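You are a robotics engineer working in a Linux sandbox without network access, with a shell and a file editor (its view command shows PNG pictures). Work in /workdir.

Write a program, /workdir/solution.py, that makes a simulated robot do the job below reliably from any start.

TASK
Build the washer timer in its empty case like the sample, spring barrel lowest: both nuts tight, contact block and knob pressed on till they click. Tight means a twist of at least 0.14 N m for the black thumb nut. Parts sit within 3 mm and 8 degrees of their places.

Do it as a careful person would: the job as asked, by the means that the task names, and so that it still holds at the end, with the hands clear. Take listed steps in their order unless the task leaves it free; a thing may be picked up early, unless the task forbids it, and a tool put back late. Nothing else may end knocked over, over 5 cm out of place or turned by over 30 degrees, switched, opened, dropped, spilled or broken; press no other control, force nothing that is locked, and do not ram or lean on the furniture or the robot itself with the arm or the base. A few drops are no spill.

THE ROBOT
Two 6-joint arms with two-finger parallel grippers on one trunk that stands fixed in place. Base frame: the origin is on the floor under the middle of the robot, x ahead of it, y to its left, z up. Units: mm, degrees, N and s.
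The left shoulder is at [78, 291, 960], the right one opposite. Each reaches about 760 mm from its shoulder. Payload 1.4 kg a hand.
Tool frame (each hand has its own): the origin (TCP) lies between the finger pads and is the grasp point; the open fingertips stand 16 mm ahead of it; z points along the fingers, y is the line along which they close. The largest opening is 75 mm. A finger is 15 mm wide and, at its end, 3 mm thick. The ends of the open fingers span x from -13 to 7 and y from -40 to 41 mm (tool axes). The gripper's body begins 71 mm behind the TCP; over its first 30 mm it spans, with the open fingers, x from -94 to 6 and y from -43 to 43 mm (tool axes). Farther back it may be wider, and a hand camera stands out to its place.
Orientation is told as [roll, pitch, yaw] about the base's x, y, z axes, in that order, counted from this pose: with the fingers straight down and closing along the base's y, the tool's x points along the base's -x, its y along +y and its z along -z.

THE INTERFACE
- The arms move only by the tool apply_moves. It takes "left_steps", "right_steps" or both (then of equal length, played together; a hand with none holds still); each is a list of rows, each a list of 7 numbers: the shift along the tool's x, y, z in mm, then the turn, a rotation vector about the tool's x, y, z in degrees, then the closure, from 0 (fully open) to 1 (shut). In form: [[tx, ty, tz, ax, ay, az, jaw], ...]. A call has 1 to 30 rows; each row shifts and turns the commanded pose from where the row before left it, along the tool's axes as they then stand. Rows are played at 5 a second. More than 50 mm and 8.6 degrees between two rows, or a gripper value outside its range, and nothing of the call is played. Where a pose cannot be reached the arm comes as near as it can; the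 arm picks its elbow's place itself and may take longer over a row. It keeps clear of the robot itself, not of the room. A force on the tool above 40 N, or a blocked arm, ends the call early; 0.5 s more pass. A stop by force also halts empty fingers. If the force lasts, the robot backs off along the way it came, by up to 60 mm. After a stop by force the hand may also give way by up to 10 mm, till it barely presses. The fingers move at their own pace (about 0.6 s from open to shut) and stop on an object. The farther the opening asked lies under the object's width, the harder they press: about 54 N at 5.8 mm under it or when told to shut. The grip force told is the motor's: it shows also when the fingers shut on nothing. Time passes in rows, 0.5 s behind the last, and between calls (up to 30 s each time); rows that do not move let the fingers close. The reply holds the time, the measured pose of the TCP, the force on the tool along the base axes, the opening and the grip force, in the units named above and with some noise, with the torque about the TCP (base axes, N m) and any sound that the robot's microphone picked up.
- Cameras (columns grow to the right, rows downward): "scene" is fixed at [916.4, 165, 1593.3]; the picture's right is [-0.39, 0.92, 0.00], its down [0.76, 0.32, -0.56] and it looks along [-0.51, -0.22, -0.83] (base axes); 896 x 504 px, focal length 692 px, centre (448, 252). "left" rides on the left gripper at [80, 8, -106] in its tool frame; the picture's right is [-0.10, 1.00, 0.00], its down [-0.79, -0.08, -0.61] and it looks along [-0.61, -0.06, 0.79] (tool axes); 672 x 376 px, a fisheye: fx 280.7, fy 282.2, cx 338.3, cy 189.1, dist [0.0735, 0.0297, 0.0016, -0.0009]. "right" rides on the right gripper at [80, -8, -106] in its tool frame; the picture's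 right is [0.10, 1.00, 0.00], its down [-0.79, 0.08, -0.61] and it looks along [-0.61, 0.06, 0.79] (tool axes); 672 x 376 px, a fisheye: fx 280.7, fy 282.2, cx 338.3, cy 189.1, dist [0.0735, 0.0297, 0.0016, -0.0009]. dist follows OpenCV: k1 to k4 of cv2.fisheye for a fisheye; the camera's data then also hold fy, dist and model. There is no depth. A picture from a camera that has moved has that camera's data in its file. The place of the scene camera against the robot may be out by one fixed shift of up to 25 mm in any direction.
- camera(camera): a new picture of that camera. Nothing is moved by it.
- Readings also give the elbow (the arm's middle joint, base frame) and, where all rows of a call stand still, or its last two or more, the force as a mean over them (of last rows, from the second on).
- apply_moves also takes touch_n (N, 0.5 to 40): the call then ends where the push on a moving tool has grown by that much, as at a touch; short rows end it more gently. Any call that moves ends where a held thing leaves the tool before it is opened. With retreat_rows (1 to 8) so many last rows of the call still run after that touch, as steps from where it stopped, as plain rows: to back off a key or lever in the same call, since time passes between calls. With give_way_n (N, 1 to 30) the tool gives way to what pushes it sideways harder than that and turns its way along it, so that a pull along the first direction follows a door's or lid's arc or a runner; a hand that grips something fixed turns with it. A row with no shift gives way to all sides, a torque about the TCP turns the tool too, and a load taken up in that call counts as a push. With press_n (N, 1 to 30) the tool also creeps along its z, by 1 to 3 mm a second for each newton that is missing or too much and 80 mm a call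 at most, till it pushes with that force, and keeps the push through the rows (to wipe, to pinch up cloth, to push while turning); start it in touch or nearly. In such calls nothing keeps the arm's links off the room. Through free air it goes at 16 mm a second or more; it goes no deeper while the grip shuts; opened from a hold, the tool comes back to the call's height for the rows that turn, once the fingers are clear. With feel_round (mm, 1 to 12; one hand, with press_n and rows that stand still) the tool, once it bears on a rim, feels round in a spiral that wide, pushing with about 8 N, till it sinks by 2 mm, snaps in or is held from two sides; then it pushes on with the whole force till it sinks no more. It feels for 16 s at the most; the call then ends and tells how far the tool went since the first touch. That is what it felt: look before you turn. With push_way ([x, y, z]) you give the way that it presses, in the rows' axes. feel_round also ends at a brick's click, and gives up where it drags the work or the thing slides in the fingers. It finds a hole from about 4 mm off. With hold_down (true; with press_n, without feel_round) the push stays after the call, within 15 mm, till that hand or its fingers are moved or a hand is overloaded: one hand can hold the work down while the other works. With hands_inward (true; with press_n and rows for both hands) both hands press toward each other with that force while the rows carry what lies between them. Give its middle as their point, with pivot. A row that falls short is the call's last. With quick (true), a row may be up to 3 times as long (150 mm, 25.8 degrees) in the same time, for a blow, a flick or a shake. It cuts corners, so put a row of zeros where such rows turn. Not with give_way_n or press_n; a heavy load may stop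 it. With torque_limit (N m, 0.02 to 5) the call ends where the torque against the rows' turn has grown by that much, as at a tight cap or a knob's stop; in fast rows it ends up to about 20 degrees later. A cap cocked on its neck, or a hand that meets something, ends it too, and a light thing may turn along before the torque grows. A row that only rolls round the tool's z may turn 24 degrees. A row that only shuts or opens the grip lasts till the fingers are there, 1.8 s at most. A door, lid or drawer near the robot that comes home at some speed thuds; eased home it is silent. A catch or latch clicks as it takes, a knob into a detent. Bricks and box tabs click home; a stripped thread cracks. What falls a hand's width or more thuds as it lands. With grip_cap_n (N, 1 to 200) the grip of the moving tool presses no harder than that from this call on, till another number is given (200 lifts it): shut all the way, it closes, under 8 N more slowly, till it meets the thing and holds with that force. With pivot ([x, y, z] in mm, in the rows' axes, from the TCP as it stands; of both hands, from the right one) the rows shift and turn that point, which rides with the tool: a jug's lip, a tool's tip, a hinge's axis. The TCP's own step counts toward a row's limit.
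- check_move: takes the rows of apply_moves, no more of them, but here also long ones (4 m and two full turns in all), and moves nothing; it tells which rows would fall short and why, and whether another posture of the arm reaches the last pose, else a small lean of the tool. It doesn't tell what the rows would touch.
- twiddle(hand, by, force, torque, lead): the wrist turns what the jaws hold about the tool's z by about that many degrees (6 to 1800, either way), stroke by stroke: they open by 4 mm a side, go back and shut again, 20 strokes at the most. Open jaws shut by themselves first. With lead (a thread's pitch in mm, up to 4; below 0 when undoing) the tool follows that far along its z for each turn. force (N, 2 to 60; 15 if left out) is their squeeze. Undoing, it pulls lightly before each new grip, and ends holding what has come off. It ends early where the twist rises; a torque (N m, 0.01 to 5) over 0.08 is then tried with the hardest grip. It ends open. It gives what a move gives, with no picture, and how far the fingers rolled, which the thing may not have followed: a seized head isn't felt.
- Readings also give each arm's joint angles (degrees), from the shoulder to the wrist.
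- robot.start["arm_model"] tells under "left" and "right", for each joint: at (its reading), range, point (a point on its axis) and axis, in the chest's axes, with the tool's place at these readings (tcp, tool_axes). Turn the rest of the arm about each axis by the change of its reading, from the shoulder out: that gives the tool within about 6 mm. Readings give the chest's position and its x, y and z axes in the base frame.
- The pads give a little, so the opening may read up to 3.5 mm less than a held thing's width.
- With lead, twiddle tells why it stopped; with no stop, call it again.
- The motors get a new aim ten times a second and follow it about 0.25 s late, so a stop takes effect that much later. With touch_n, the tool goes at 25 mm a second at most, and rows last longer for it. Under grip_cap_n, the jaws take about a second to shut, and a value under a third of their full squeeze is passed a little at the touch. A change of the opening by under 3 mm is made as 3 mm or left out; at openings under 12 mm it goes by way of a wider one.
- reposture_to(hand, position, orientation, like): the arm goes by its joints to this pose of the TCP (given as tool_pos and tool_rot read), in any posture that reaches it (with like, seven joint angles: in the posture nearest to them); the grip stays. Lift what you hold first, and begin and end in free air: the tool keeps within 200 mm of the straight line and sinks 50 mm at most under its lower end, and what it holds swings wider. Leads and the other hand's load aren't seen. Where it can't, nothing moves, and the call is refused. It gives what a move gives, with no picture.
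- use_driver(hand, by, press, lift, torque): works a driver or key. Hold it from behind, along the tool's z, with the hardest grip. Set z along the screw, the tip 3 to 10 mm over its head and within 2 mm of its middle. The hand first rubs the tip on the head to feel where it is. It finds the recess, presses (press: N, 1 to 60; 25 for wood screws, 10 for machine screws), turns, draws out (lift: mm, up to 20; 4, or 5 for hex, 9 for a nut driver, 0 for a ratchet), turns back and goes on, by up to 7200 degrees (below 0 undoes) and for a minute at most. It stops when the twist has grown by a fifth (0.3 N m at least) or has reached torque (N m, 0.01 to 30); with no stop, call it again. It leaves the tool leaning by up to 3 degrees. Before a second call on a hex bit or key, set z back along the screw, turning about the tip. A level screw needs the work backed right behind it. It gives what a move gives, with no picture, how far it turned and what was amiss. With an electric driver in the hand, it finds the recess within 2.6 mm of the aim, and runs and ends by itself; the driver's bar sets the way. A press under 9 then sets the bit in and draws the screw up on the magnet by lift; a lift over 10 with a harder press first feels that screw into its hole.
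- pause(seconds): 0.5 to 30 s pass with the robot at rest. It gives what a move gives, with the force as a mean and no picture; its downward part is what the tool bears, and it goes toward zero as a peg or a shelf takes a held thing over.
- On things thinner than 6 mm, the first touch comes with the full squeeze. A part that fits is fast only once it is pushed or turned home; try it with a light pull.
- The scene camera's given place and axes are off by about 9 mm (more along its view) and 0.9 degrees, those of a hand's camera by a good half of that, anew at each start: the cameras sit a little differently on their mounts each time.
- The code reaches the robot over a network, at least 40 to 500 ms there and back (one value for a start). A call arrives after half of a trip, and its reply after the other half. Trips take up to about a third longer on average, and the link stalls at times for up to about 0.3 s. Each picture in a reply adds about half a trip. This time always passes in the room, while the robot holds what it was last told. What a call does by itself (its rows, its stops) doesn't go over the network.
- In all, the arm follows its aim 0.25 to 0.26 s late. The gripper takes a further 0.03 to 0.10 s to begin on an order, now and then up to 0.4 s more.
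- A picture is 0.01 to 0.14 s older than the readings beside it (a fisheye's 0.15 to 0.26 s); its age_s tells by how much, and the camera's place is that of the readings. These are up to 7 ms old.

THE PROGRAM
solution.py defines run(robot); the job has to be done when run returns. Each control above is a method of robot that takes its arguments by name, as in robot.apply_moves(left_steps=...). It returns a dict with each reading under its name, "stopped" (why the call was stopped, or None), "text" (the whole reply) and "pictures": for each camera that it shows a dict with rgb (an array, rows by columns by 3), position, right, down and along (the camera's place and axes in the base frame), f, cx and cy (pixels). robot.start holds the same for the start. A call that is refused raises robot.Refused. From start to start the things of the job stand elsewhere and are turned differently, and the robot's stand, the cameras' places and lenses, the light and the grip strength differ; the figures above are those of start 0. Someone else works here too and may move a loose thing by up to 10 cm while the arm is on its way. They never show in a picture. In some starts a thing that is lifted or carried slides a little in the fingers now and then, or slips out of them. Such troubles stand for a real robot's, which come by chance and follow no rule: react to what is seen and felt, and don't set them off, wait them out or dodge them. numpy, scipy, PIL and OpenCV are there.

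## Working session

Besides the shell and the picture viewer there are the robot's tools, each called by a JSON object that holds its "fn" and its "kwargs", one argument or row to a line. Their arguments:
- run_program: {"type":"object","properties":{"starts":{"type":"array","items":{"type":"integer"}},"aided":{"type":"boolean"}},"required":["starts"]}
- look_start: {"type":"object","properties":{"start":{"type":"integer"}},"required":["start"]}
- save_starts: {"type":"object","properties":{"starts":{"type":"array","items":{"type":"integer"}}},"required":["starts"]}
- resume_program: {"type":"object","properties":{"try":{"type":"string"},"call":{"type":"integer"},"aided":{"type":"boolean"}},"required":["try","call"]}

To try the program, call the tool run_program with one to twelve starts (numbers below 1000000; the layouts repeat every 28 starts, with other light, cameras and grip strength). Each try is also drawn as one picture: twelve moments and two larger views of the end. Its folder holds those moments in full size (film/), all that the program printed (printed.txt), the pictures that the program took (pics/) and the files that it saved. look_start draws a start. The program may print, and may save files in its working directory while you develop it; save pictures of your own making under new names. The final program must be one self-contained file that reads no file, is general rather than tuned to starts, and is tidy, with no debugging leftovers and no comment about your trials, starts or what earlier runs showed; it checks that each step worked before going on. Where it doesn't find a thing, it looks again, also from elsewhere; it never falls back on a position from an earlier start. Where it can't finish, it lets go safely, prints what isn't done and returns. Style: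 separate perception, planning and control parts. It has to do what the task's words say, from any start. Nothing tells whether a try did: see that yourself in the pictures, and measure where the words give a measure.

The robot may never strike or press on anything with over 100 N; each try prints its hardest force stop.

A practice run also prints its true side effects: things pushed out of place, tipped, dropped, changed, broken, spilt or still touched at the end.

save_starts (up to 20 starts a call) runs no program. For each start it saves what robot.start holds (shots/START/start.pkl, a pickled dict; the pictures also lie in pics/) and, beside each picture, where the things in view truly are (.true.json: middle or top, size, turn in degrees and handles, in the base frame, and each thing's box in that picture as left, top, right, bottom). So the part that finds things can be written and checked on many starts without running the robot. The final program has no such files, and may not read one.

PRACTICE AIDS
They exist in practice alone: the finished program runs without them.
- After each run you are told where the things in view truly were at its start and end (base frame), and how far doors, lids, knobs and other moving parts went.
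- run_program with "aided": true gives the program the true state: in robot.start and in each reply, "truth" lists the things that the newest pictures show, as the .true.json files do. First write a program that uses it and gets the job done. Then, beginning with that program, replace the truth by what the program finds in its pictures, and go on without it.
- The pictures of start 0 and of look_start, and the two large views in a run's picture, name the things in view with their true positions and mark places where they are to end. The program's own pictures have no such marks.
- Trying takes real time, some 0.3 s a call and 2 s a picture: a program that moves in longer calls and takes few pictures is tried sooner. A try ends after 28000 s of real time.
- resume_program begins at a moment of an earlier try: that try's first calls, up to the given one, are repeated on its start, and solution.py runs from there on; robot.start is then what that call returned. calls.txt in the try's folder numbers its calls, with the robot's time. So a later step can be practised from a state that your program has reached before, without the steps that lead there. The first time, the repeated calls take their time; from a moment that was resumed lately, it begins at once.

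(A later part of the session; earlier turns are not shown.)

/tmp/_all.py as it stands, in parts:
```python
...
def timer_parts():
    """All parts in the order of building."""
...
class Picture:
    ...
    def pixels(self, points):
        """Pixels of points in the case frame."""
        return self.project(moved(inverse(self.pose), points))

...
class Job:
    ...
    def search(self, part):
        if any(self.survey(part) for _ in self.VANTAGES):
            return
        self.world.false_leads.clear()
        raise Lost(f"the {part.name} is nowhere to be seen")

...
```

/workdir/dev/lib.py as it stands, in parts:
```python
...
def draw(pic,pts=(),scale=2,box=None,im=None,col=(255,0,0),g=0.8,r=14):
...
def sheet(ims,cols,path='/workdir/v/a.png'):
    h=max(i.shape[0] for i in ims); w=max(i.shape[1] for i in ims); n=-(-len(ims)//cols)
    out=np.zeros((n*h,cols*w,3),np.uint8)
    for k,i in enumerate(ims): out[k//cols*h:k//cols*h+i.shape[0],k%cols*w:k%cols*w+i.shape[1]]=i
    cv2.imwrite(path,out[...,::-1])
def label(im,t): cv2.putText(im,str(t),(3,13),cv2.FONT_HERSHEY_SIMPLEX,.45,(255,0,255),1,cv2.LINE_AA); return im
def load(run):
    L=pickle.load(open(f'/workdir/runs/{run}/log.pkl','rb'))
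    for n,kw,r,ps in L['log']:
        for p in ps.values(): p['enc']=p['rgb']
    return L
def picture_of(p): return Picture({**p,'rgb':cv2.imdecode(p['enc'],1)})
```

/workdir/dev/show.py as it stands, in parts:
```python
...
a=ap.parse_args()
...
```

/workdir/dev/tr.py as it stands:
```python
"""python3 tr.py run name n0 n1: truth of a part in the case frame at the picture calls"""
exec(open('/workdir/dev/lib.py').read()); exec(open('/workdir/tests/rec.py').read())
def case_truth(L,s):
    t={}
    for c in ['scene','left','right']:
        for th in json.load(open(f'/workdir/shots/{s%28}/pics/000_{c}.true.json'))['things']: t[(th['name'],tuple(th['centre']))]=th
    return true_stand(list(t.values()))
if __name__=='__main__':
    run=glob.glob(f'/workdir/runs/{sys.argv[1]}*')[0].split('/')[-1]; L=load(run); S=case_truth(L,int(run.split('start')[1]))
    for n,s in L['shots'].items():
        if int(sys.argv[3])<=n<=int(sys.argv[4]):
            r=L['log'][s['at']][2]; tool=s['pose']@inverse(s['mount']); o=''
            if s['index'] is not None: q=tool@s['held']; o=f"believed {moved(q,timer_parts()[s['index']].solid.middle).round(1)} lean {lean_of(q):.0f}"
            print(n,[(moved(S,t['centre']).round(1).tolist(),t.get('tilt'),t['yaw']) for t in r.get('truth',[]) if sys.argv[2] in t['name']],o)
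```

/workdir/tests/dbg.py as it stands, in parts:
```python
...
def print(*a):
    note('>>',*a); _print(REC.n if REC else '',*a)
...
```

View /workdir/v/a.png

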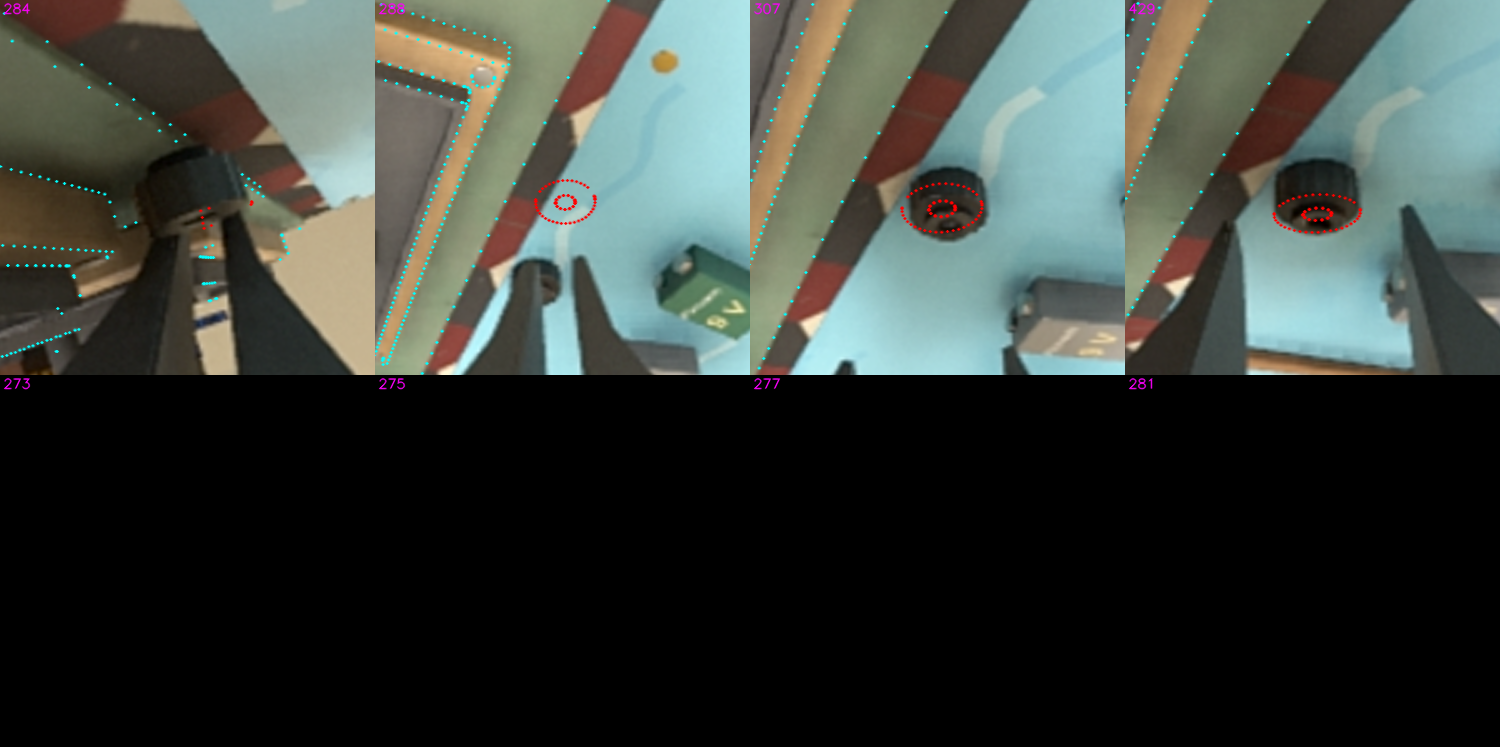

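```bash
cd /workdir/dev; awk -F'|' '$1>=195 && $1<=300' ../runs/025_start49/notes.txt | grep -vE "held|hover|peck" | cut -c1-170 | awk '/survey/{p=1} p'| head -75; grep -E "==|>>" ../runs/025_start49/notes.txt | tail -30 | cut -c1-150
```

```text
210|455 survey top p[-106.0 -195.0 10.0]0.59 thumb[10.0 -93.0 0.0]0.60 thumb[72.0 8.0 0.0]0.49 knob[36.0 343.0 -3.0]0.64
210|455 == top plate right 3 [-106.1 -194.7 10.0] 10/-90 [0.0 0.0 52.7] 10/-90 12.0
212|469      cam 0.70/400 s0 [0.3 0.4 0.2]
212|469    sight 0.63 [0.0 1.0 0.0]
212|469    fit 0.69/301 sink 0.6 [0.4 -0.3 -0.4] [-105.7 -194.0 9.6] lean 0
214|472      cam 0.62/375 s3 [-0.3 0.4 -0.3]
214|472    fit 0.93/324 sink 0.5 [1.3 -1.9 -0.6] [-105.5 -195.1 8.3] lean 0
216|475      cam 0.65/358 s2 [-0.2 -0.2 -0.0]
216|475    fit 0.86/324 sink 0.4 [0.9 -1.0 -0.1] [-105.4 -195.4 7.8] lean 0
216|475   at grip: ahead 1.4 aside 1.4 deep 0.2 open 72
218|480   shut 38.9 53.9
221|485      cam 0.78/353 s1 [-0.1 0.4 0.9]
223|488      cam 0.71/400 s3 [-0.2 0.3 -0.4]
225|493   lowered [0.0 0.2 0.2 0.2 -0.1 0.1]
228|496      cam 0.79/634 s2 [0.1 -0.5 0.1]
228|496   check 0.84/225 height -1.2 lean 0 0.8 0.8 0.8 0.5 0.4 0.4 0.4
228|496 checkpoint thumb nut
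228|496 == thumb nut right 8 [10.0 -93.0 0.0] 15/-90 [0.0 -60.0 56.7] 15/-30 12.0
230|503      cam 0.71/490 s1 [0.0 0.3 -0.2]
232|507      cam 0.80/847 s1 [-0.5 -0.0 0.3]
232|507    sight 0.63 [0.0 0.0 0.0]
232|507    fit 0.91/75 sink 0.3 [0.2 -0.5 0.0] [10.2 -93.5 0.0] lean 0
234|512      cam 0.72/487 s1 [0.2 0.5 -0.1]
236|519      cam 0.71/998 s2 [-0.8 0.2 -0.0]
236|519    fit 0.56/72 sink 0.3 [0.4 0.3 0.4] [9.8 -93.2 0.0] lean 0
237|522   deepen 18.4
238|523   deepen 17.4
240|524      cam 0.70/994 s54 [1.7 -0.5 -0.5]
240|524    fit 0.58/72 sink 0.3 [-1.7 0.8 1.2] [9.7 -93.3 -0.0] lean 0
240|524   at grip: ahead -7.5 aside 5.8 deep -15.8 open 30
243|528      cam 0.69/1000 s44 [-1.5 -0.0 0.2]
243|528    fit 0.59/71 sink 0.3 [1.3 -0.3 0.3] [9.8 -93.3 0.0] lean 0
244|531   deepen 17.9
245|532   deepen 17.8
247|534      cam 0.71/986 s19 [0.9 0.3 -0.5]
247|534    fit 0.56/70 sink 0.2 [-0.9 -0.3 0.7] [9.7 -93.4 0.0] lean 0
247|534   at grip: ahead -6.0 aside 5.9 deep -15.8 open 30
250|538      cam 0.70/1001 s16 [-0.6 0.8 0.5]
250|538    fit 0.61/71 sink 0.2 [0.7 -0.9 -0.2] [9.8 -93.4 -0.0] lean 0
251|541   deepen 17.6
252|542   deepen 16.4
254|544      cam 0.70/994 s13 [0.6 -0.4 -0.6]
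254|544    fit 0.57/69 sink 0.2 [-0.6 0.6 0.9] [9.8 -93.4 -0.0] lean 0
254|544   at grip: ahead -5.1 aside 6.1 deep -15.5 open 30
257|548      cam 0.71/981 s15 [-0.5 0.5 0.6]
257|548    fit 0.52/72 sink 0.2 [0.4 -1.1 -0.3] [9.7 -93.7 0.0] lean 0
258|550   deepen 17.7
259|552   deepen 17.3
261|553      cam 0.72/969 s8 [0.4 -0.3 -0.6]
261|553    fit 0.54/68 sink 0.2 [-0.3 0.8 1.1] [9.7 -93.3 0.0] lean 0
261|553   at grip: ahead -2.6 aside 7.2 deep -16.0 open 30
262|556 >> the fingers do not get round the thumb nut
263|558 == thumb nut right 10 [10.2 -93.5 0.0] 20/-80 [0.0 -60.0 56.7] 20/30 12.0
266|567      cam 0.66/515 s2 [-0.7 0.7 0.2]
269|573      cam 0.80/873 s1 [0.2 0.5 -0.5]
269|573    sight 0.63 [-1.0 0.0 0.0]
269|573    fit 0.85/75 sink 0.3 [1.0 -0.1 0.0] [10.1 -93.6 0.0] lean 0
271|577      cam 0.68/563 s2 [0.3 0.4 1.0]
273|584      cam 0.70/1020 s4 [-1.1 0.4 -0.3]
273|584    fit 0.59/69 sink 0.3 [0.3 -0.5 0.9] [9.6 -93.7 0.0] lean 0
274|586   deepen 18.5
275|588   deepen 18.3
277|589      cam 0.69/980 s51 [1.7 -0.7 -0.6]
277|589    fit 0.67/69 sink 0.3 [-2.1 1.3 0.8] [9.4 -93.5 -0.0] lean 0
277|589   at grip: ahead -10.3 aside 6.2 deep -15.6 open 29
280|593      cam 0.69/997 s47 [-1.5 0.9 0.5]
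280|593    fit 0.58/69 sink 0.3 [1.5 -1.0 -0.1] [9.6 -93.4 0.0] lean 0
281|596   deepen 17.5
282|597   deepen 17.3
284|599      cam surprised 0.70/971 s92
285|599      cam surprised 0.69/970 s90
285|599      cam 0.69/970 s90 [2.3 -0.5 0.4]
285|599    fit 0.62/69 sink 0.3 [-3.1 0.2 -0.1] [9.1 -93.3 -0.0] lean 0
285|599   at grip: ahead -5.8 aside 5.8 deep -16.1 open 30
288|603      cam 0.70/969 s32 [-1.4 0.3 -0.3]
210|455 == top plate right 3 [-106.1 -194.7 10.0] 10/-90 [0.0 0.0 52.7] 10/-90 12.0
228|496 == thumb nut right 8 [10.0 -93.0 0.0] 15/-90 [0.0 -60.0 56.7] 15/-30 12.0
262|556 >> the fingers do not get round the thumb nut
263|558 == thumb nut right 10 [10.2 -93.5 0.0] 20/-80 [0.0 -60.0 56.7] 20/30 12.0
300|621 >> the fingers do not get round the thumb nut
301|623 == thumb nut right 12 [10.1 -93.6 0.0] 15/-90 [0.0 -60.0 56.7] 15/-90 12.0
336|686 >> the fingers do not get round the thumb nut
337|688 == thumb nut right 14 [10.2 -93.7 0.0] 20/-80 [0.0 -60.0 56.7] 20/70 12.0
375|753 >> the fingers do not get round the thumb nut
376|755 == thumb nut right 16 [10.2 -93.7 0.0] 15/-90 [0.0 -60.0 56.7] 15/-130 12.0
413|823 >> the fingers do not get round the thumb nut
414|825 == thumb nut right 18 [10.4 -93.4 -0.0] 20/-80 [0.0 -60.0 56.7] 20/0 12.0
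455|895 >> the fingers do not get round the thumb nut
456|897 == thumb nut right 20 [10.2 -93.4 0.0] 15/-90 [0.0 -60.0 56.7] 15/-60 12.0
465|927 >> the right arm did not get where it was sent
467|930 == thumb nut right 23 [10.2 -93.5 0.0] 20/-80 [0.0 -60.0 56.7] 20/-110 12.0
483|964 >> the thumb nut has shifted
484|968 == thumb nut right 23 [10.1 -93.5 0.0] 20/-80 [0.0 -60.0 56.7] 20/-110 12.0
524|1035 >> the fingers do not get round the thumb nut
525|1037 == thumb nut right 25 [10.0 -93.7 0.0] 15/-90 [0.0 -60.0 56.7] 15/80 12.0
538|1073 >> the right arm did not get where it was sent
540|1076 == thumb nut right 27 [10.2 -93.6 0.0] 15/-90 [0.0 -60.0 56.7] 15/40 12.0
552|1111 >> the right arm did not get where it was sent
554|1114 == thumb nut right 29 [10.2 -93.6 -0.0] 20/-80 [0.0 -60.0 56.7] 20/-40 12.0
576|1157 >> the thumb nut has shifted
577|1161 == thumb nut right 29 [10.1 -93.7 0.0] 20/-80 [0.0 -60.0 56.7] 20/-40 12.0
600|1205 >> the thumb nut has shifted
601|1208 == thumb nut right 29 [10.1 -93.5 0.0] 20/-80 [0.0 -60.0 56.7] 20/-40 12.0
622|1252 >> the thumb nut has shifted
624|1259 >> not done: thumb nut, thumb nut, knob
```

```bash
cd /workdir/dev; python3 show.py 025_start49 236 240 --full --scale 1.15 --cols 2 --part 8; ls ../runs/025_start49/film | head -20; cp ../v/a.png ../v/b.png; python3 - <<'EOF'
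import cv2,glob,numpy as np
fs=sorted(glob.glob('/workdir/runs/025_start49/film/*'))
ims=[cv2.imread(f) for f in fs[5:9]]
print([i.shape for i in ims])
b=cv2.imread('/workdir/v/b.png')
w=b.shape[1]//2
ims=[cv2.resize(i,(w,int(i.shape[0]*w/i.shape[1]))) for i in ims]
cv2.imwrite('/workdir/v/a.png',np.vstack([b[:,:2*w],np.hstack(ims[:2]),np.hstack(ims[2:])]))
EOF
```

```text
00_0s.png
01_37s.png
02_103s.png
03_133s.png
04_195s.png
05_296s.png
06_413s.png
07_584s.png
08_804s.png
09_945s.png
10_1106s.png
11_1259s.png
[(400, 640, 3), (400, 640, 3), (400, 640, 3), (400, 640, 3)]
```

View /workdir/v/a.png

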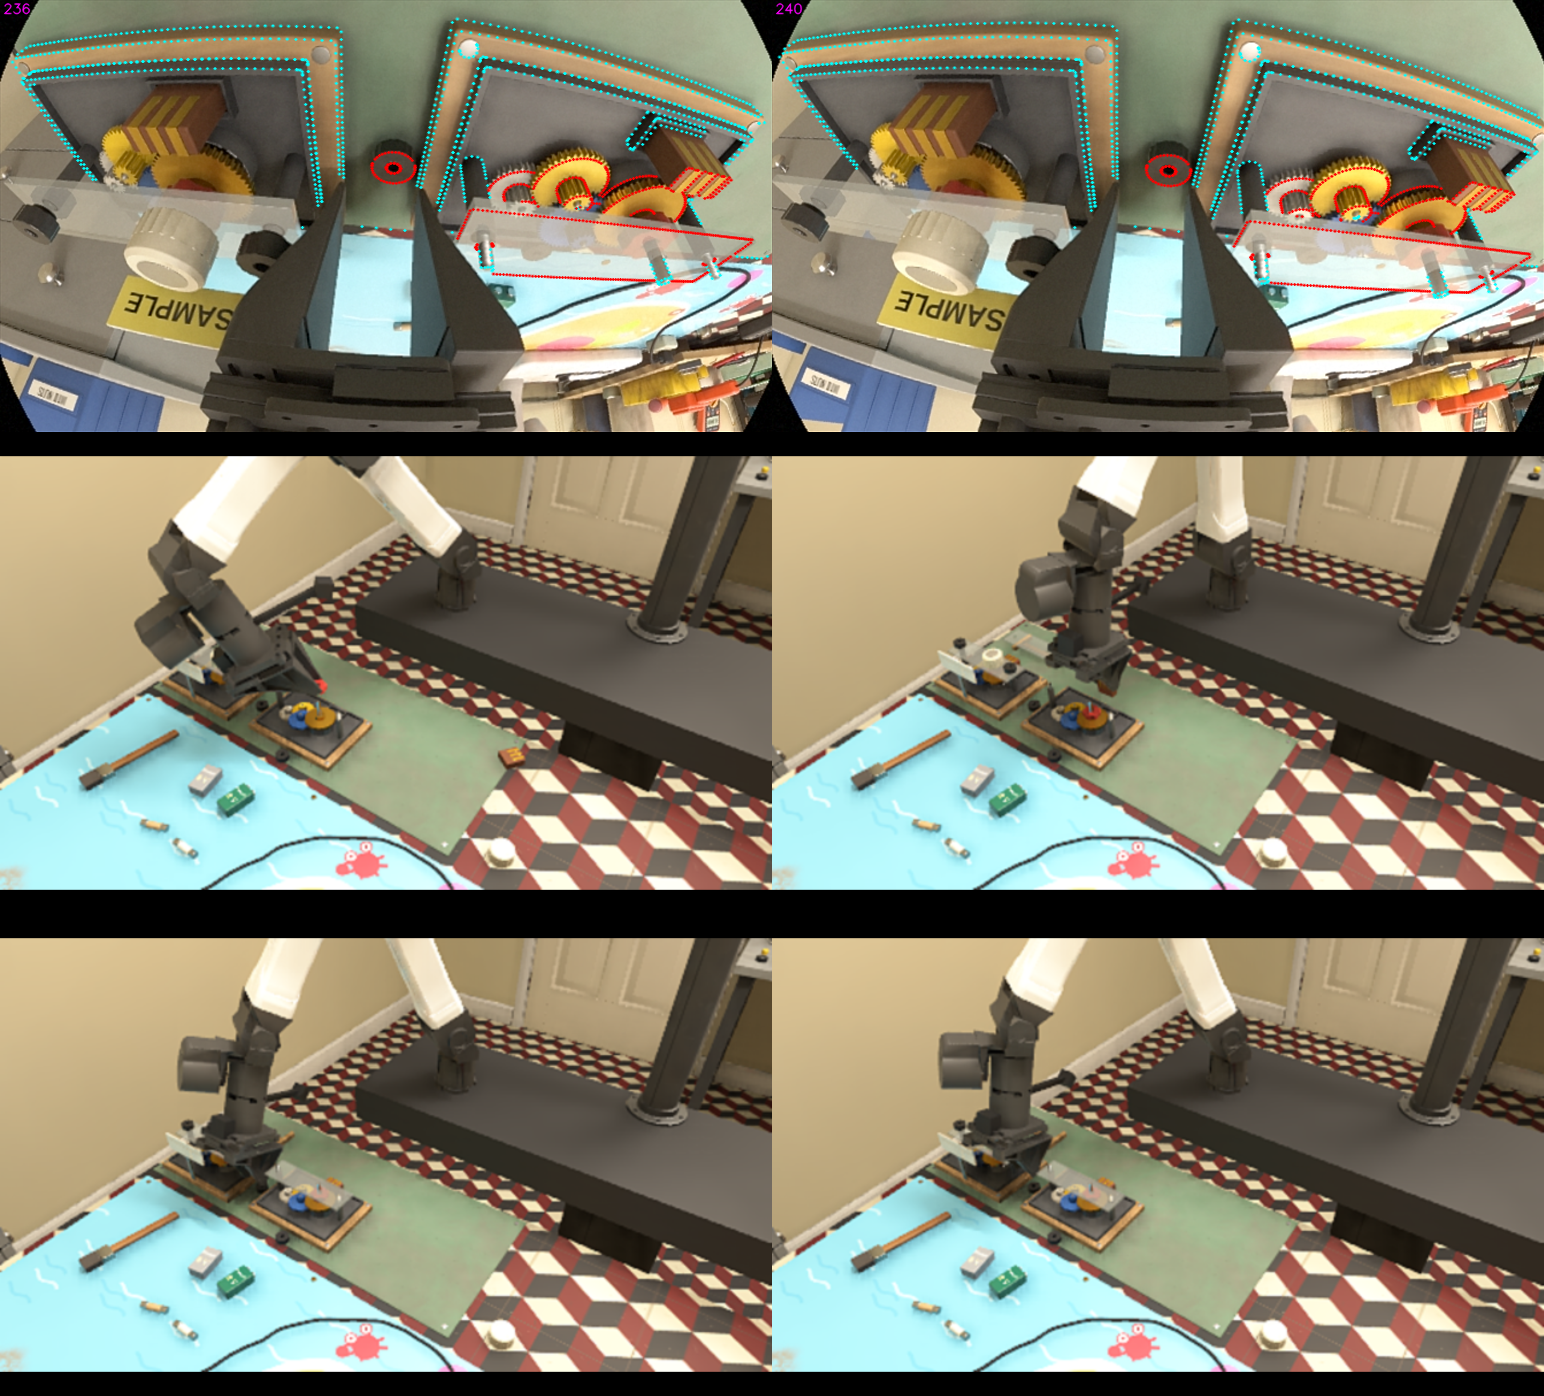

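```bash
cd /workdir/dev; awk -F'|' '$1>=30 && $1<=165' ../runs/025_start43/notes.txt | grep -vE "held|hover|peck| cam " | cut -c1-190 | head -70; python3 tr.py 025_start43 white 30 165 | awk '{k=$2 $3; if(k!=p)print; p=k}'
```

```text
32|78 survey sprin[-110.0 418.0 -3.0]0.21 white[40.0 338.0 -3.0]0.50 yello[-19.0 356.0 -3.0]0.60 blue [-81.0 205.0 0.0]0.65 brass[-4.0 245.0 0.0]0.84 switc[-69.0 62.0 0.0]0.50 conta[-42.0 10
33|112 == spring barrel left 4 [-110.0 418.0 -3.0] 25/10 [0.0 22.0 15.0] 25/-60 12.0
35|116    sight 0.25 [-6.0 2.0 0.0]
35|116    fit 0.18/144 sink 1.1 [-0.5 -0.4 0.2] [-116.5 419.6 -2.8] lean 0
35|116    sight 0.26 [60.0 -105.0 0.0]
35|116    fit 0.12/126 sink 1.1 [0.1 0.4 0.0] [-49.9 313.4 -3.0] lean 0
35|116 >> the spring barrel is not where it was seen
51|153 survey sprin[68.0 115.0 0.0]0.37 white[-40.0 464.0 -3.0]0.31 yello[-19.0 356.0 -3.0]0.39 blue [-82.0 205.0 0.0]0.72 brass[-4.0 245.0 0.0]0.86 switc[-69.0 62.0 0.0]0.57 conta[-42.0 105
52|188 == spring barrel left 4 [68.0 115.0 0.0] 25/-30 [0.0 22.0 15.0] 25/-60 12.0
54|195    sight 0.76 [0.0 0.0 0.0]
54|195    fit 0.79/142 sink 0.3 [-0.1 -0.0 -0.1] [67.9 115.0 -0.1] lean 2
56|198    fit 0.76/144 sink 0.3 [-0.4 0.3 0.3] [67.8 115.2 0.1] lean 2
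58|200    fit 0.78/115 sink 0.3 [-1.2 0.4 1.2] [66.5 115.7 1.1] lean 2
58|200   at grip: ahead 2.2 aside 0.7 deep 0.9 open 26
60|204   shut 12.6 56.8
69|219   lowered [-2.2 -1.7 1.7 -0.5 0.5 0.1]
72|224   check 0.98/103 height 0.3 lean 1 1.0 1.0 1.0 0.2 0.2 0.1 0.1 0.1
72|224 checkpoint white gear
72|224 == white gear left 6 [-40.0 464.0 -3.0] 35/10 [8.1 -36.5 16.9] 35/-70 12.0
74|230    sight 0.41 [0.0 9.0 0.0]
74|230    fit 0.18/124 sink 0.9 [-0.2 -0.1 -0.0] [-40.2 472.9 -3.0] lean 0
74|230    sight 0.41 [0.0 9.0 0.0]
74|230    fit 0.18/124 sink 0.9 [-0.2 -0.1 -0.0] [-40.2 472.9 -3.0] lean 0
74|230 >> the white gear is not where it was seen
90|267 survey white[25.0 425.0 -3.0]0.55 yello[-18.0 357.0 -3.0]0.77 blue [-81.0 205.0 0.0]0.63 brass[-4.0 246.0 0.0]0.85 switc[-69.0 62.0 0.0]0.55 conta[-42.0 105.0 6.0]0.47 top p[-107.0 -1
91|301 == white gear left 6 [25.0 425.0 -3.0] 35/10 [8.1 -36.5 16.9] 35/-70 12.0
93|306    sight 0.28 [6.0 7.0 0.0]
93|306    fit 0.26/126 sink 0.8 [0.2 -0.1 -0.1] [31.2 431.9 -3.1] lean 0
93|306    sight 0.40 [13.0 -81.0 0.0]
93|306    fit 0.27/129 sink 0.8 [-0.1 -0.9 0.0] [37.9 343.1 -3.0] lean 0
93|306 >> the white gear is not where it was seen
109|340 survey white[39.0 336.0 -3.0]0.22 yello[-19.0 356.0 -3.0]0.67 blue [-81.0 205.0 0.0]0.64 brass[-4.0 245.0 0.0]0.84 switc[-69.0 63.0 0.0]0.53 conta[-42.0 106.0 6.0]0.46 top p[-107.0 -
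110|374 == white gear left 6 [39.0 336.0 -3.0] 35/0 [8.1 -36.5 16.9] 35/-70 12.0
112|380    sight 0.26 [0.0 6.0 0.0]
112|380    fit 0.15/124 sink 0.6 [-3.6 1.4 -0.0] [35.4 343.4 -3.0] lean 0
112|380    sight 0.38 [-13.0 89.0 0.0]
112|380    fit 0.90/128 sink 0.6 [0.4 -0.2 0.1] [26.4 424.8 -2.9] lean 0
112|380 >> the white gear lies elsewhere
113|382 == white gear left 6 [26.4 424.8 -3.0] 35/10 [8.1 -36.5 16.9] 35/-70 12.0
115|385    sight 0.24 [5.0 6.0 0.0]
115|385    fit 0.28/127 sink 0.7 [-0.1 0.6 -0.0] [31.4 431.4 -3.0] lean 0
115|385    sight 0.34 [12.0 -81.0 0.0]
115|385    fit 0.27/128 sink 0.7 [-0.1 -0.7 0.0] [38.3 343.1 -3.0] lean 0
115|385 >> the white gear is not where it was seen
131|420 survey white? yello[-19.0 356.0 -3.0]0.37 blue [-82.0 205.0 0.0]0.73 brass[-4.0 245.0 0.0]0.86 switc[-69.0 62.0 0.0]0.58 conta[-42.0 105.0 6.0]0.50 top p[-107.0 -195.0 10.0]0.37 thum
147|492 survey white[-46.0 305.0 -3.0]0.21 yello[-18.0 357.0 -3.0]0.77 blue [-81.0 206.0 0.0]0.63 brass[-4.0 246.0 0.0]0.85 switc[-69.0 63.0 0.0]0.57 conta[-42.0 105.0 6.0]0.47 top p[-107.0 
148|526 == white gear left 6 [-46.0 305.0 -3.0] 35/-10 [8.1 -36.5 16.9] 35/-70 12.0
150|531    sight 0.18 [5.0 9.0 0.0]
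150|531    fit 0.17/126 sink 0.5 [-0.3 -1.2 0.0] [-41.3 312.8 -3.0] lean 0
150|531    sight 0.33 [73.0 119.0 0.0]
150|531    fit 0.95/105 sink 0.5 [-0.0 0.5 -0.0] [27.0 424.5 -3.0] lean 0
150|531 >> the white gear lies elsewhere
151|534 == white gear left 6 [27.0 424.5 -3.0] 35/10 [8.1 -36.5 16.9] 35/-70 12.0
153|536    sight 0.31 [0.0 0.0 0.0]
153|536    fit 0.88/125 sink 0.7 [-0.1 -0.4 0.0] [26.9 424.1 -3.0] lean 0
155|539    fit 0.84/125 sink 0.6 [-0.2 0.2 0.1] [26.8 424.3 -2.8] lean 0
157|542    fit 0.85/100 sink 0.6 [0.5 -0.0 -0.1] [27.1 424.2 -2.8] lean 0
157|542   at grip: ahead 0.6 aside 0.5 deep -0.0 open 25
159|545   shut 9.3 57.4
160|547   short [-0.3 0.0 -0.1 0.2 -0.1 -0.2]
160|547 >> the left arm did not get where it was sent
30 [([41.9, 338.3, 4.0], 0, 70.0)] 
74 [([25.9, 424.3, 4.0], 0, 63.0)] 
157 [([26.9, 424.3, 4.0], 0, 63.0)] 
```

```bash
cd /workdir/dev; python3 - <<'EOF'
from lib import *
L=load('025_start43')
P=timer_parts(); ims=[]
for n,c in ((93,(26,424,2)),(112,(26,424,2)),(115,(26,424,2)),(153,(26,424,2)),(157,(26,424,2)),(74,(-40,473,0)),(93,(38,343,0)),(35,(-116,419,5))):
    s=L['shots'][n]; name,kw,r,ps=L['log'][s['at']]; pic=picture_of(list(ps.values())[0]); pic.pose=s['pose']
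    u=pic.pixels(np.array(c,float)); ims.append(label(draw(pic,[],3.5,(u[0]-54,u[1]-54,u[0]+54,u[1]+54)),n))
sheet(ims,4)
for i in range(L['shots'][157]['at']+1,L['shots'][157]['at']+6):
    n,kw,r,ps=L['log'][i]; print(n,r['stopped'],r['left_width'],r['left_force'],r['left_tool_pos'],[ (t['centre'],t.get('tilt')) for t in r.get('truth',[]) if 'white' in t['name']])
EOF
awk -F'|' '$1>=159 && $1<=184' ../runs/025_start43/notes.txt | grep -v " cam " | cut -c1-190
```

```text
apply_moves None 9.6 [0.2, 0.4, 2.3] [514.8, 333.2, 759.8] [([519.0, 333.0, 742.0], 0)]
apply_moves None 9.3 [-0.7, 0.2, 3.1] [514.8, 333.2, 759.8] [([520.0, 333.0, 742.0], 0)]
apply_moves stopped in row 5 (left hand): the held thing left the tool; the commanded pose is now the measured one 0.0 [0.3, -0.2, -1.6] [515.4, 332.7, 785.7] [([523.0, 331.0, 742.0], 0)]
apply_moves None 42.3 [-0.3, 0.9, -0.5] [514.9, 333.2, 784.8] [([523.0, 331.0, 742.0], 0)]
reposture_to None 42.3 [-0.7, 0.5, 0.9] [514.9, 333.5, 784.8] [([523.0, 331.0, 742.0], 0)]
159|545   shut 9.3 57.4
160|547   !! stopped in row 5 (left hand): the held thing left the tool; the commanded pose is now the measured one
160|547   short [-0.3 0.0 -0.1 0.2 -0.1 -0.2]
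160|547 >> the left arm did not get where it was sent
179|585 survey white[37.0 418.0 -3.0]0.29 yello[-19.0 356.0 -3.0]0.67 blue [-81.0 205.0 0.0]0.65 brass[-4.0 245.0 0.0]0.84 switc[-69.0 62.0 0.0]0.49 conta[-42.0 106.0 6.0]0.47 top p[-106.0 -
180|619 == white gear left 8 [37.0 418.0 -3.0] 35/-40 [8.1 -36.5 16.9] 35/-70 12.0
182|624    sight 0.28 [-5.0 -6.0 0.0]
182|624    fit 0.30/125 sink 0.5 [-2.8 3.8 -0.0] [29.2 415.8 -3.0] lean 0
182|624    sight 0.29 [-12.0 -71.0 0.0]
182|624    fit 0.24/126 sink 0.5 [-1.6 2.3 -0.0] [23.4 349.3 -3.0] lean 0
182|624 >> the white gear is not where it was seen
```

View /workdir/v/a.png

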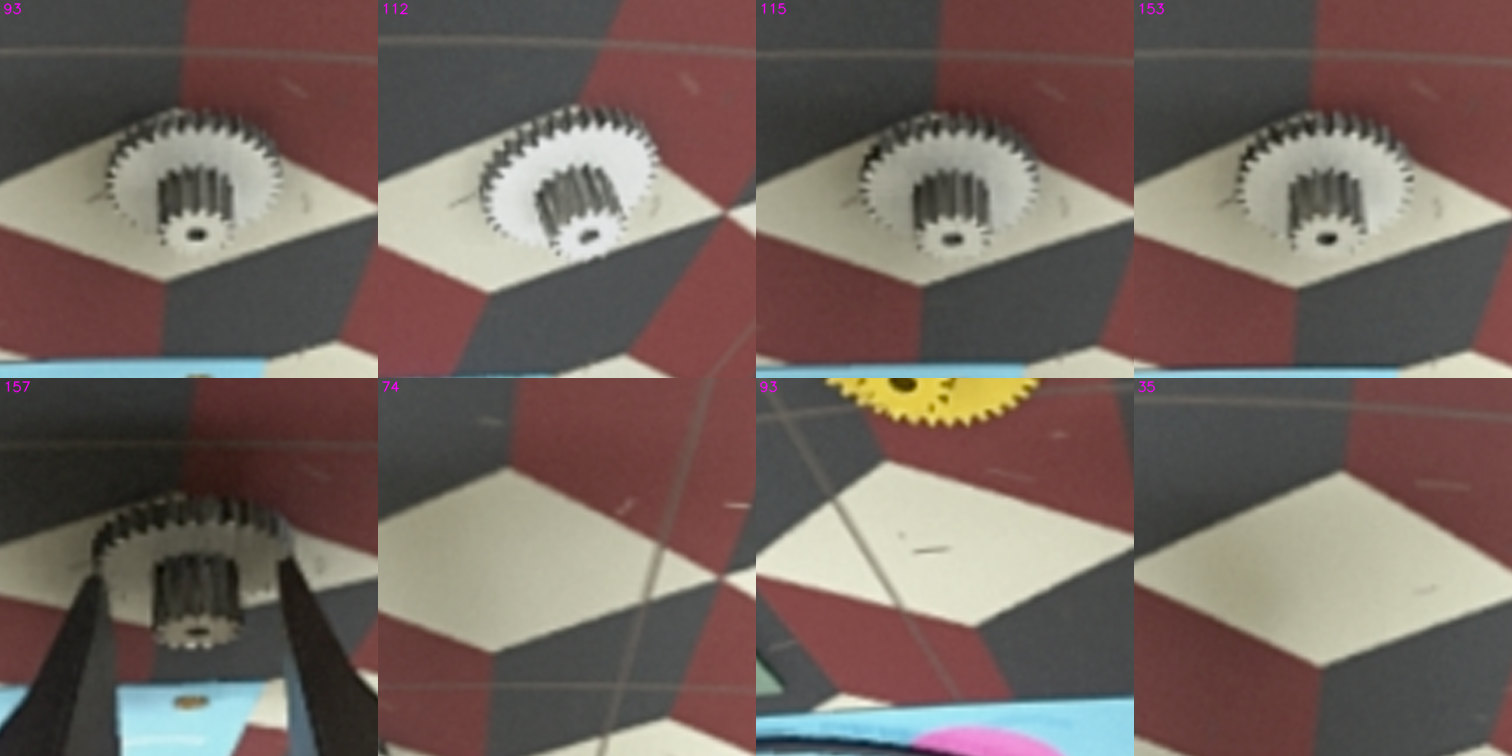

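```bash
cd /workdir; python3 - <<'EOF'
import glob,re,collections
W=collections.defaultdict(list); C=collections.defaultdict(list); F=collections.defaultdict(list); H=collections.defaultdict(list); LO=collections.defaultdict(list); PK=collections.defaultdict(list)
for f in sorted(glob.glob('runs/025_*/notes.txt')):
    cur=None; tilt=None; pk=0
    for l in open(f):
        m=re.search(r'== (\w+) .*?\] (-?\d+)/',l)
        if m: cur,tilt=m[1],m[2]; pk=0
        if ' shut ' in l: W[cur].append(f"{float(l.split()[2]):.1f}@{tilt}")
        m=re.search(r'check ([\d.]+)/(\d+) height (\S+)',l)
        if m and cur!='thumb': C[cur].append(f'{m[1]}:{m[3]}')
        m=re.search(r'held ([\d.]+),([\d.]+)',l)
        if m: H[cur].append(max(float(m[1]),float(m[2])))
        if 'peck' in l: pk+=1
        m=re.search(r'lowered \[\S+ \S+ (\S+)',l)
        if m and pk: LO[cur].append(m[1]); PK[cur].append(pk)
        if 'eased' in l: PK[cur].append(pk)
for k in W: print(k,'W',*W[k]); print('   chk',*C[k]); print('   held',sorted(H[k])[:6],len(H[k]),'low',*LO[k],'pecks',*PK[k])
EOF
```

```text
spring W 12.7@20 12.8@15 12.8@35 12.6@25 12.8@20 12.2@10 12.0@10 12.5@15 12.0@25 12.6@10 11.8@30 12.3@10
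   chk 1.00:0.2 1.00:0.5 0.97:-0.5 0.98:0.3 0.89:0.4 0.96:0.8 0.97:0.8 1.00:0.4 0.97:-0.3 0.99:-0.0 0.96:-0.2 1.00:0.2
   held [0.59, 0.64, 0.66, 0.7, 0.72, 0.74] 24 low -0.9 0.7 0.9 1.7 1.4 0.3 -0.2 1.0 0.1 -0.3 0.8 -0.3 pecks 1 1 1 1 1 1 1 1 1 1 1 1
white W 9.4@30 9.5@30 9.5@35 9.3@35 9.5@30 9.0@10 0.0@-25 9.4@-20 9.6@20 9.0@35 9.0@35 9.2@15 9.6@30 9.3@10
   chk 0.87:0.7 0.89:0.7 0.90:0.7 0.86:0.6 1.00:0.1 0.92:0.2 0.95:0.3 0.89:0.7 0.98:0.4 0.88:0.5 0.91:1.2
   held [0.32, 0.37, 0.37, 0.39, 0.41, 0.42] 26 low 0.5 1.7 2.6 -0.3 -0.1 1.1 -0.2 -0.5 2.7 0.6 -1.2 pecks 1 1 1 2 1 2 1 1 1 1 2
yellow W 9.2@20 9.5@20 9.6@35 9.5@20 9.5@30 8.9@15 9.5@30 9.0@25 9.2@10 8.9@25 9.6@10
   chk 0.92:0.5 0.98:0.9 0.98:-0.0 1.00:0.7 0.96:0.6 0.97:0.9 0.97:0.0 0.99:0.3 0.98:1.0 0.95:0.4 0.98:1.0
   held [0.59, 0.6, 0.62, 0.63, 0.65, 0.66] 27 low -1.7 -0.2 1.4 4.4 -0.2 0.3 -0.1 -0.1 -0.1 1.9 -0.7 pecks 1 6 1 1 1 1 1 1 1 1 1
blue W 9.4@30 9.2@20 8.9@30 9.0@-10 9.0@25 9.1@15 9.5@25 9.2@40 9.0@-0 9.2@25 9.3@-0
   chk 0.96:0.4 1.00:0.7 0.93:0.0 0.93:1.7 1.00:0.6 0.99:0.3 0.99:-0.2 0.97:0.2 0.98:1.6 0.93:-0.0 0.96:1.8
   held [0.48, 0.49, 0.55, 0.56, 0.61, 0.63] 24 low -0.7 0.3 1.6 2.0 0.1 -0.7 0.2 -0.1 0.6 -0.3 -0.3 pecks 2 1 1 1 1 1 1 1 1 1 2
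brass W 13.9@30 13.4@15 13.8@20 13.0@10 13.2@25 13.7@10 13.8@25 13.0@25 13.3@10 12.9@25 13.2@10
   chk 0.97:-0.2 0.82:0.4 0.75:-0.3 0.86:0.5 0.74:0.4 0.89:0.7 0.82:-0.0 0.95:0.1 0.97:0.1 0.74:0.3 0.97:0.1
   held [0.65, 0.65, 0.67, 0.69, 0.69, 0.7] 23 low 0.6 0.4 -0.0 0.5 0.3 0.3 1.0 -0.2 0.4 -0.6 -0.6 pecks 1 2 1 1 1 1 1 1 1 1 1
switch W 23.7@15 23.1@25 23.2@25 23.2@15 23.8@25 23.8@5 23.8@15 23.8@25 23.8@-25 23.3@20 23.1@10
   chk 0.82:2.0 0.82:0.5 0.91:0.5 0.78:0.9 0.78:1.0 0.60:3.2 0.88:0.6 0.93:1.6 0.89:0.3 0.98:11.5 0.85:0.9 0.64:-0.3 0.83:2.0
   held [0.69, 0.72, 0.72, 0.74, 0.74, 0.76] 25 low -0.8 0.1 0.9 -0.6 1.1 -0.6 -0.3 -0.8 1.6 -0.0 -0.2 pecks 1 1 2 1 3 1 1 1 1 1 1
contact W 28.9@10 28.9@10 26.9@-30 27.0@10 26.7@40 27.0@5 27.2@30 26.7@40 26.9@-10 29.0@-25 27.0@-30 27.0@10 26.8@40 27.0@10 28.8@10 26.9@-30 27.1@10 27.0@-30 27.0@10 26.8@40 27.0@15 29.0@-20 26.8@-35 27.0@10 27.0@-30 27.0@20 29.1@10 27.0@-30 27.0@10
   chk 0.62:0.4 0.88:0.6 0.73:-0.2 0.61:-0.3 0.84:0.6 0.84:1.1 0.74:-0.2 0.69:0.3 0.81:0.4 0.82:0.3 0.77:1.0
   held [0.4, 0.43, 0.43, 0.44, 0.44, 0.45] 85 low -0.8 pecks 5 14 3 13 2 1 2 1 10 1 2 1
top W 38.7@30 38.7@35 38.9@30 38.8@20 40.8@40 38.7@30 38.8@25 39.0@10 38.6@15 39.0@10 38.8@45 38.9@10 39.6@25 38.9@25 39.0@5
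   chk 0.93:-0.6 0.97:-0.1 0.95:-1.3 0.94:-1.2 0.88:-3.2 0.92:-0.4 0.89:-3.2 0.93:-0.8 0.84:-1.2 0.92:-1.3 0.83:-1.4
   held [0.25, 0.31, 0.35, 0.48, 0.53, 0.56] 47 low -3.6 -0.6 -0.2 0.6 -0.8 -2.0 -0.5 -1.6 -0.2 0.2 0.4 -0.2 pecks 14 6 1 1 1 1 1 2 1 1 1 1
thumb W 18.3@25 18.5@26 18.4@30 19.0@30 18.5@40 18.8@20 18.5@10 19.0@10 18.5@20 18.5@-10 18.8@10 19.5@20 18.5@10 18.5@30 18.5@20 18.9@35 18.5@10 19.2@-20 18.9@10
   chk
   held [0.13, 0.16, 0.18, 0.25, 0.27, 0.3] 60 low pecks
knob W 31.0@10 31.0@15 30.2@25 30.5@25 30.7@20 30.9@-10
   chk 0.93:-0.3 0.77:0.0 0.63:0.2 0.69:0.2 0.67:-0.5 0.93:-0.4
   held [0.24, 0.27, 0.36, 0.41, 0.46, 0.47] 13 low pecks 1 1 1 1 1 2
```

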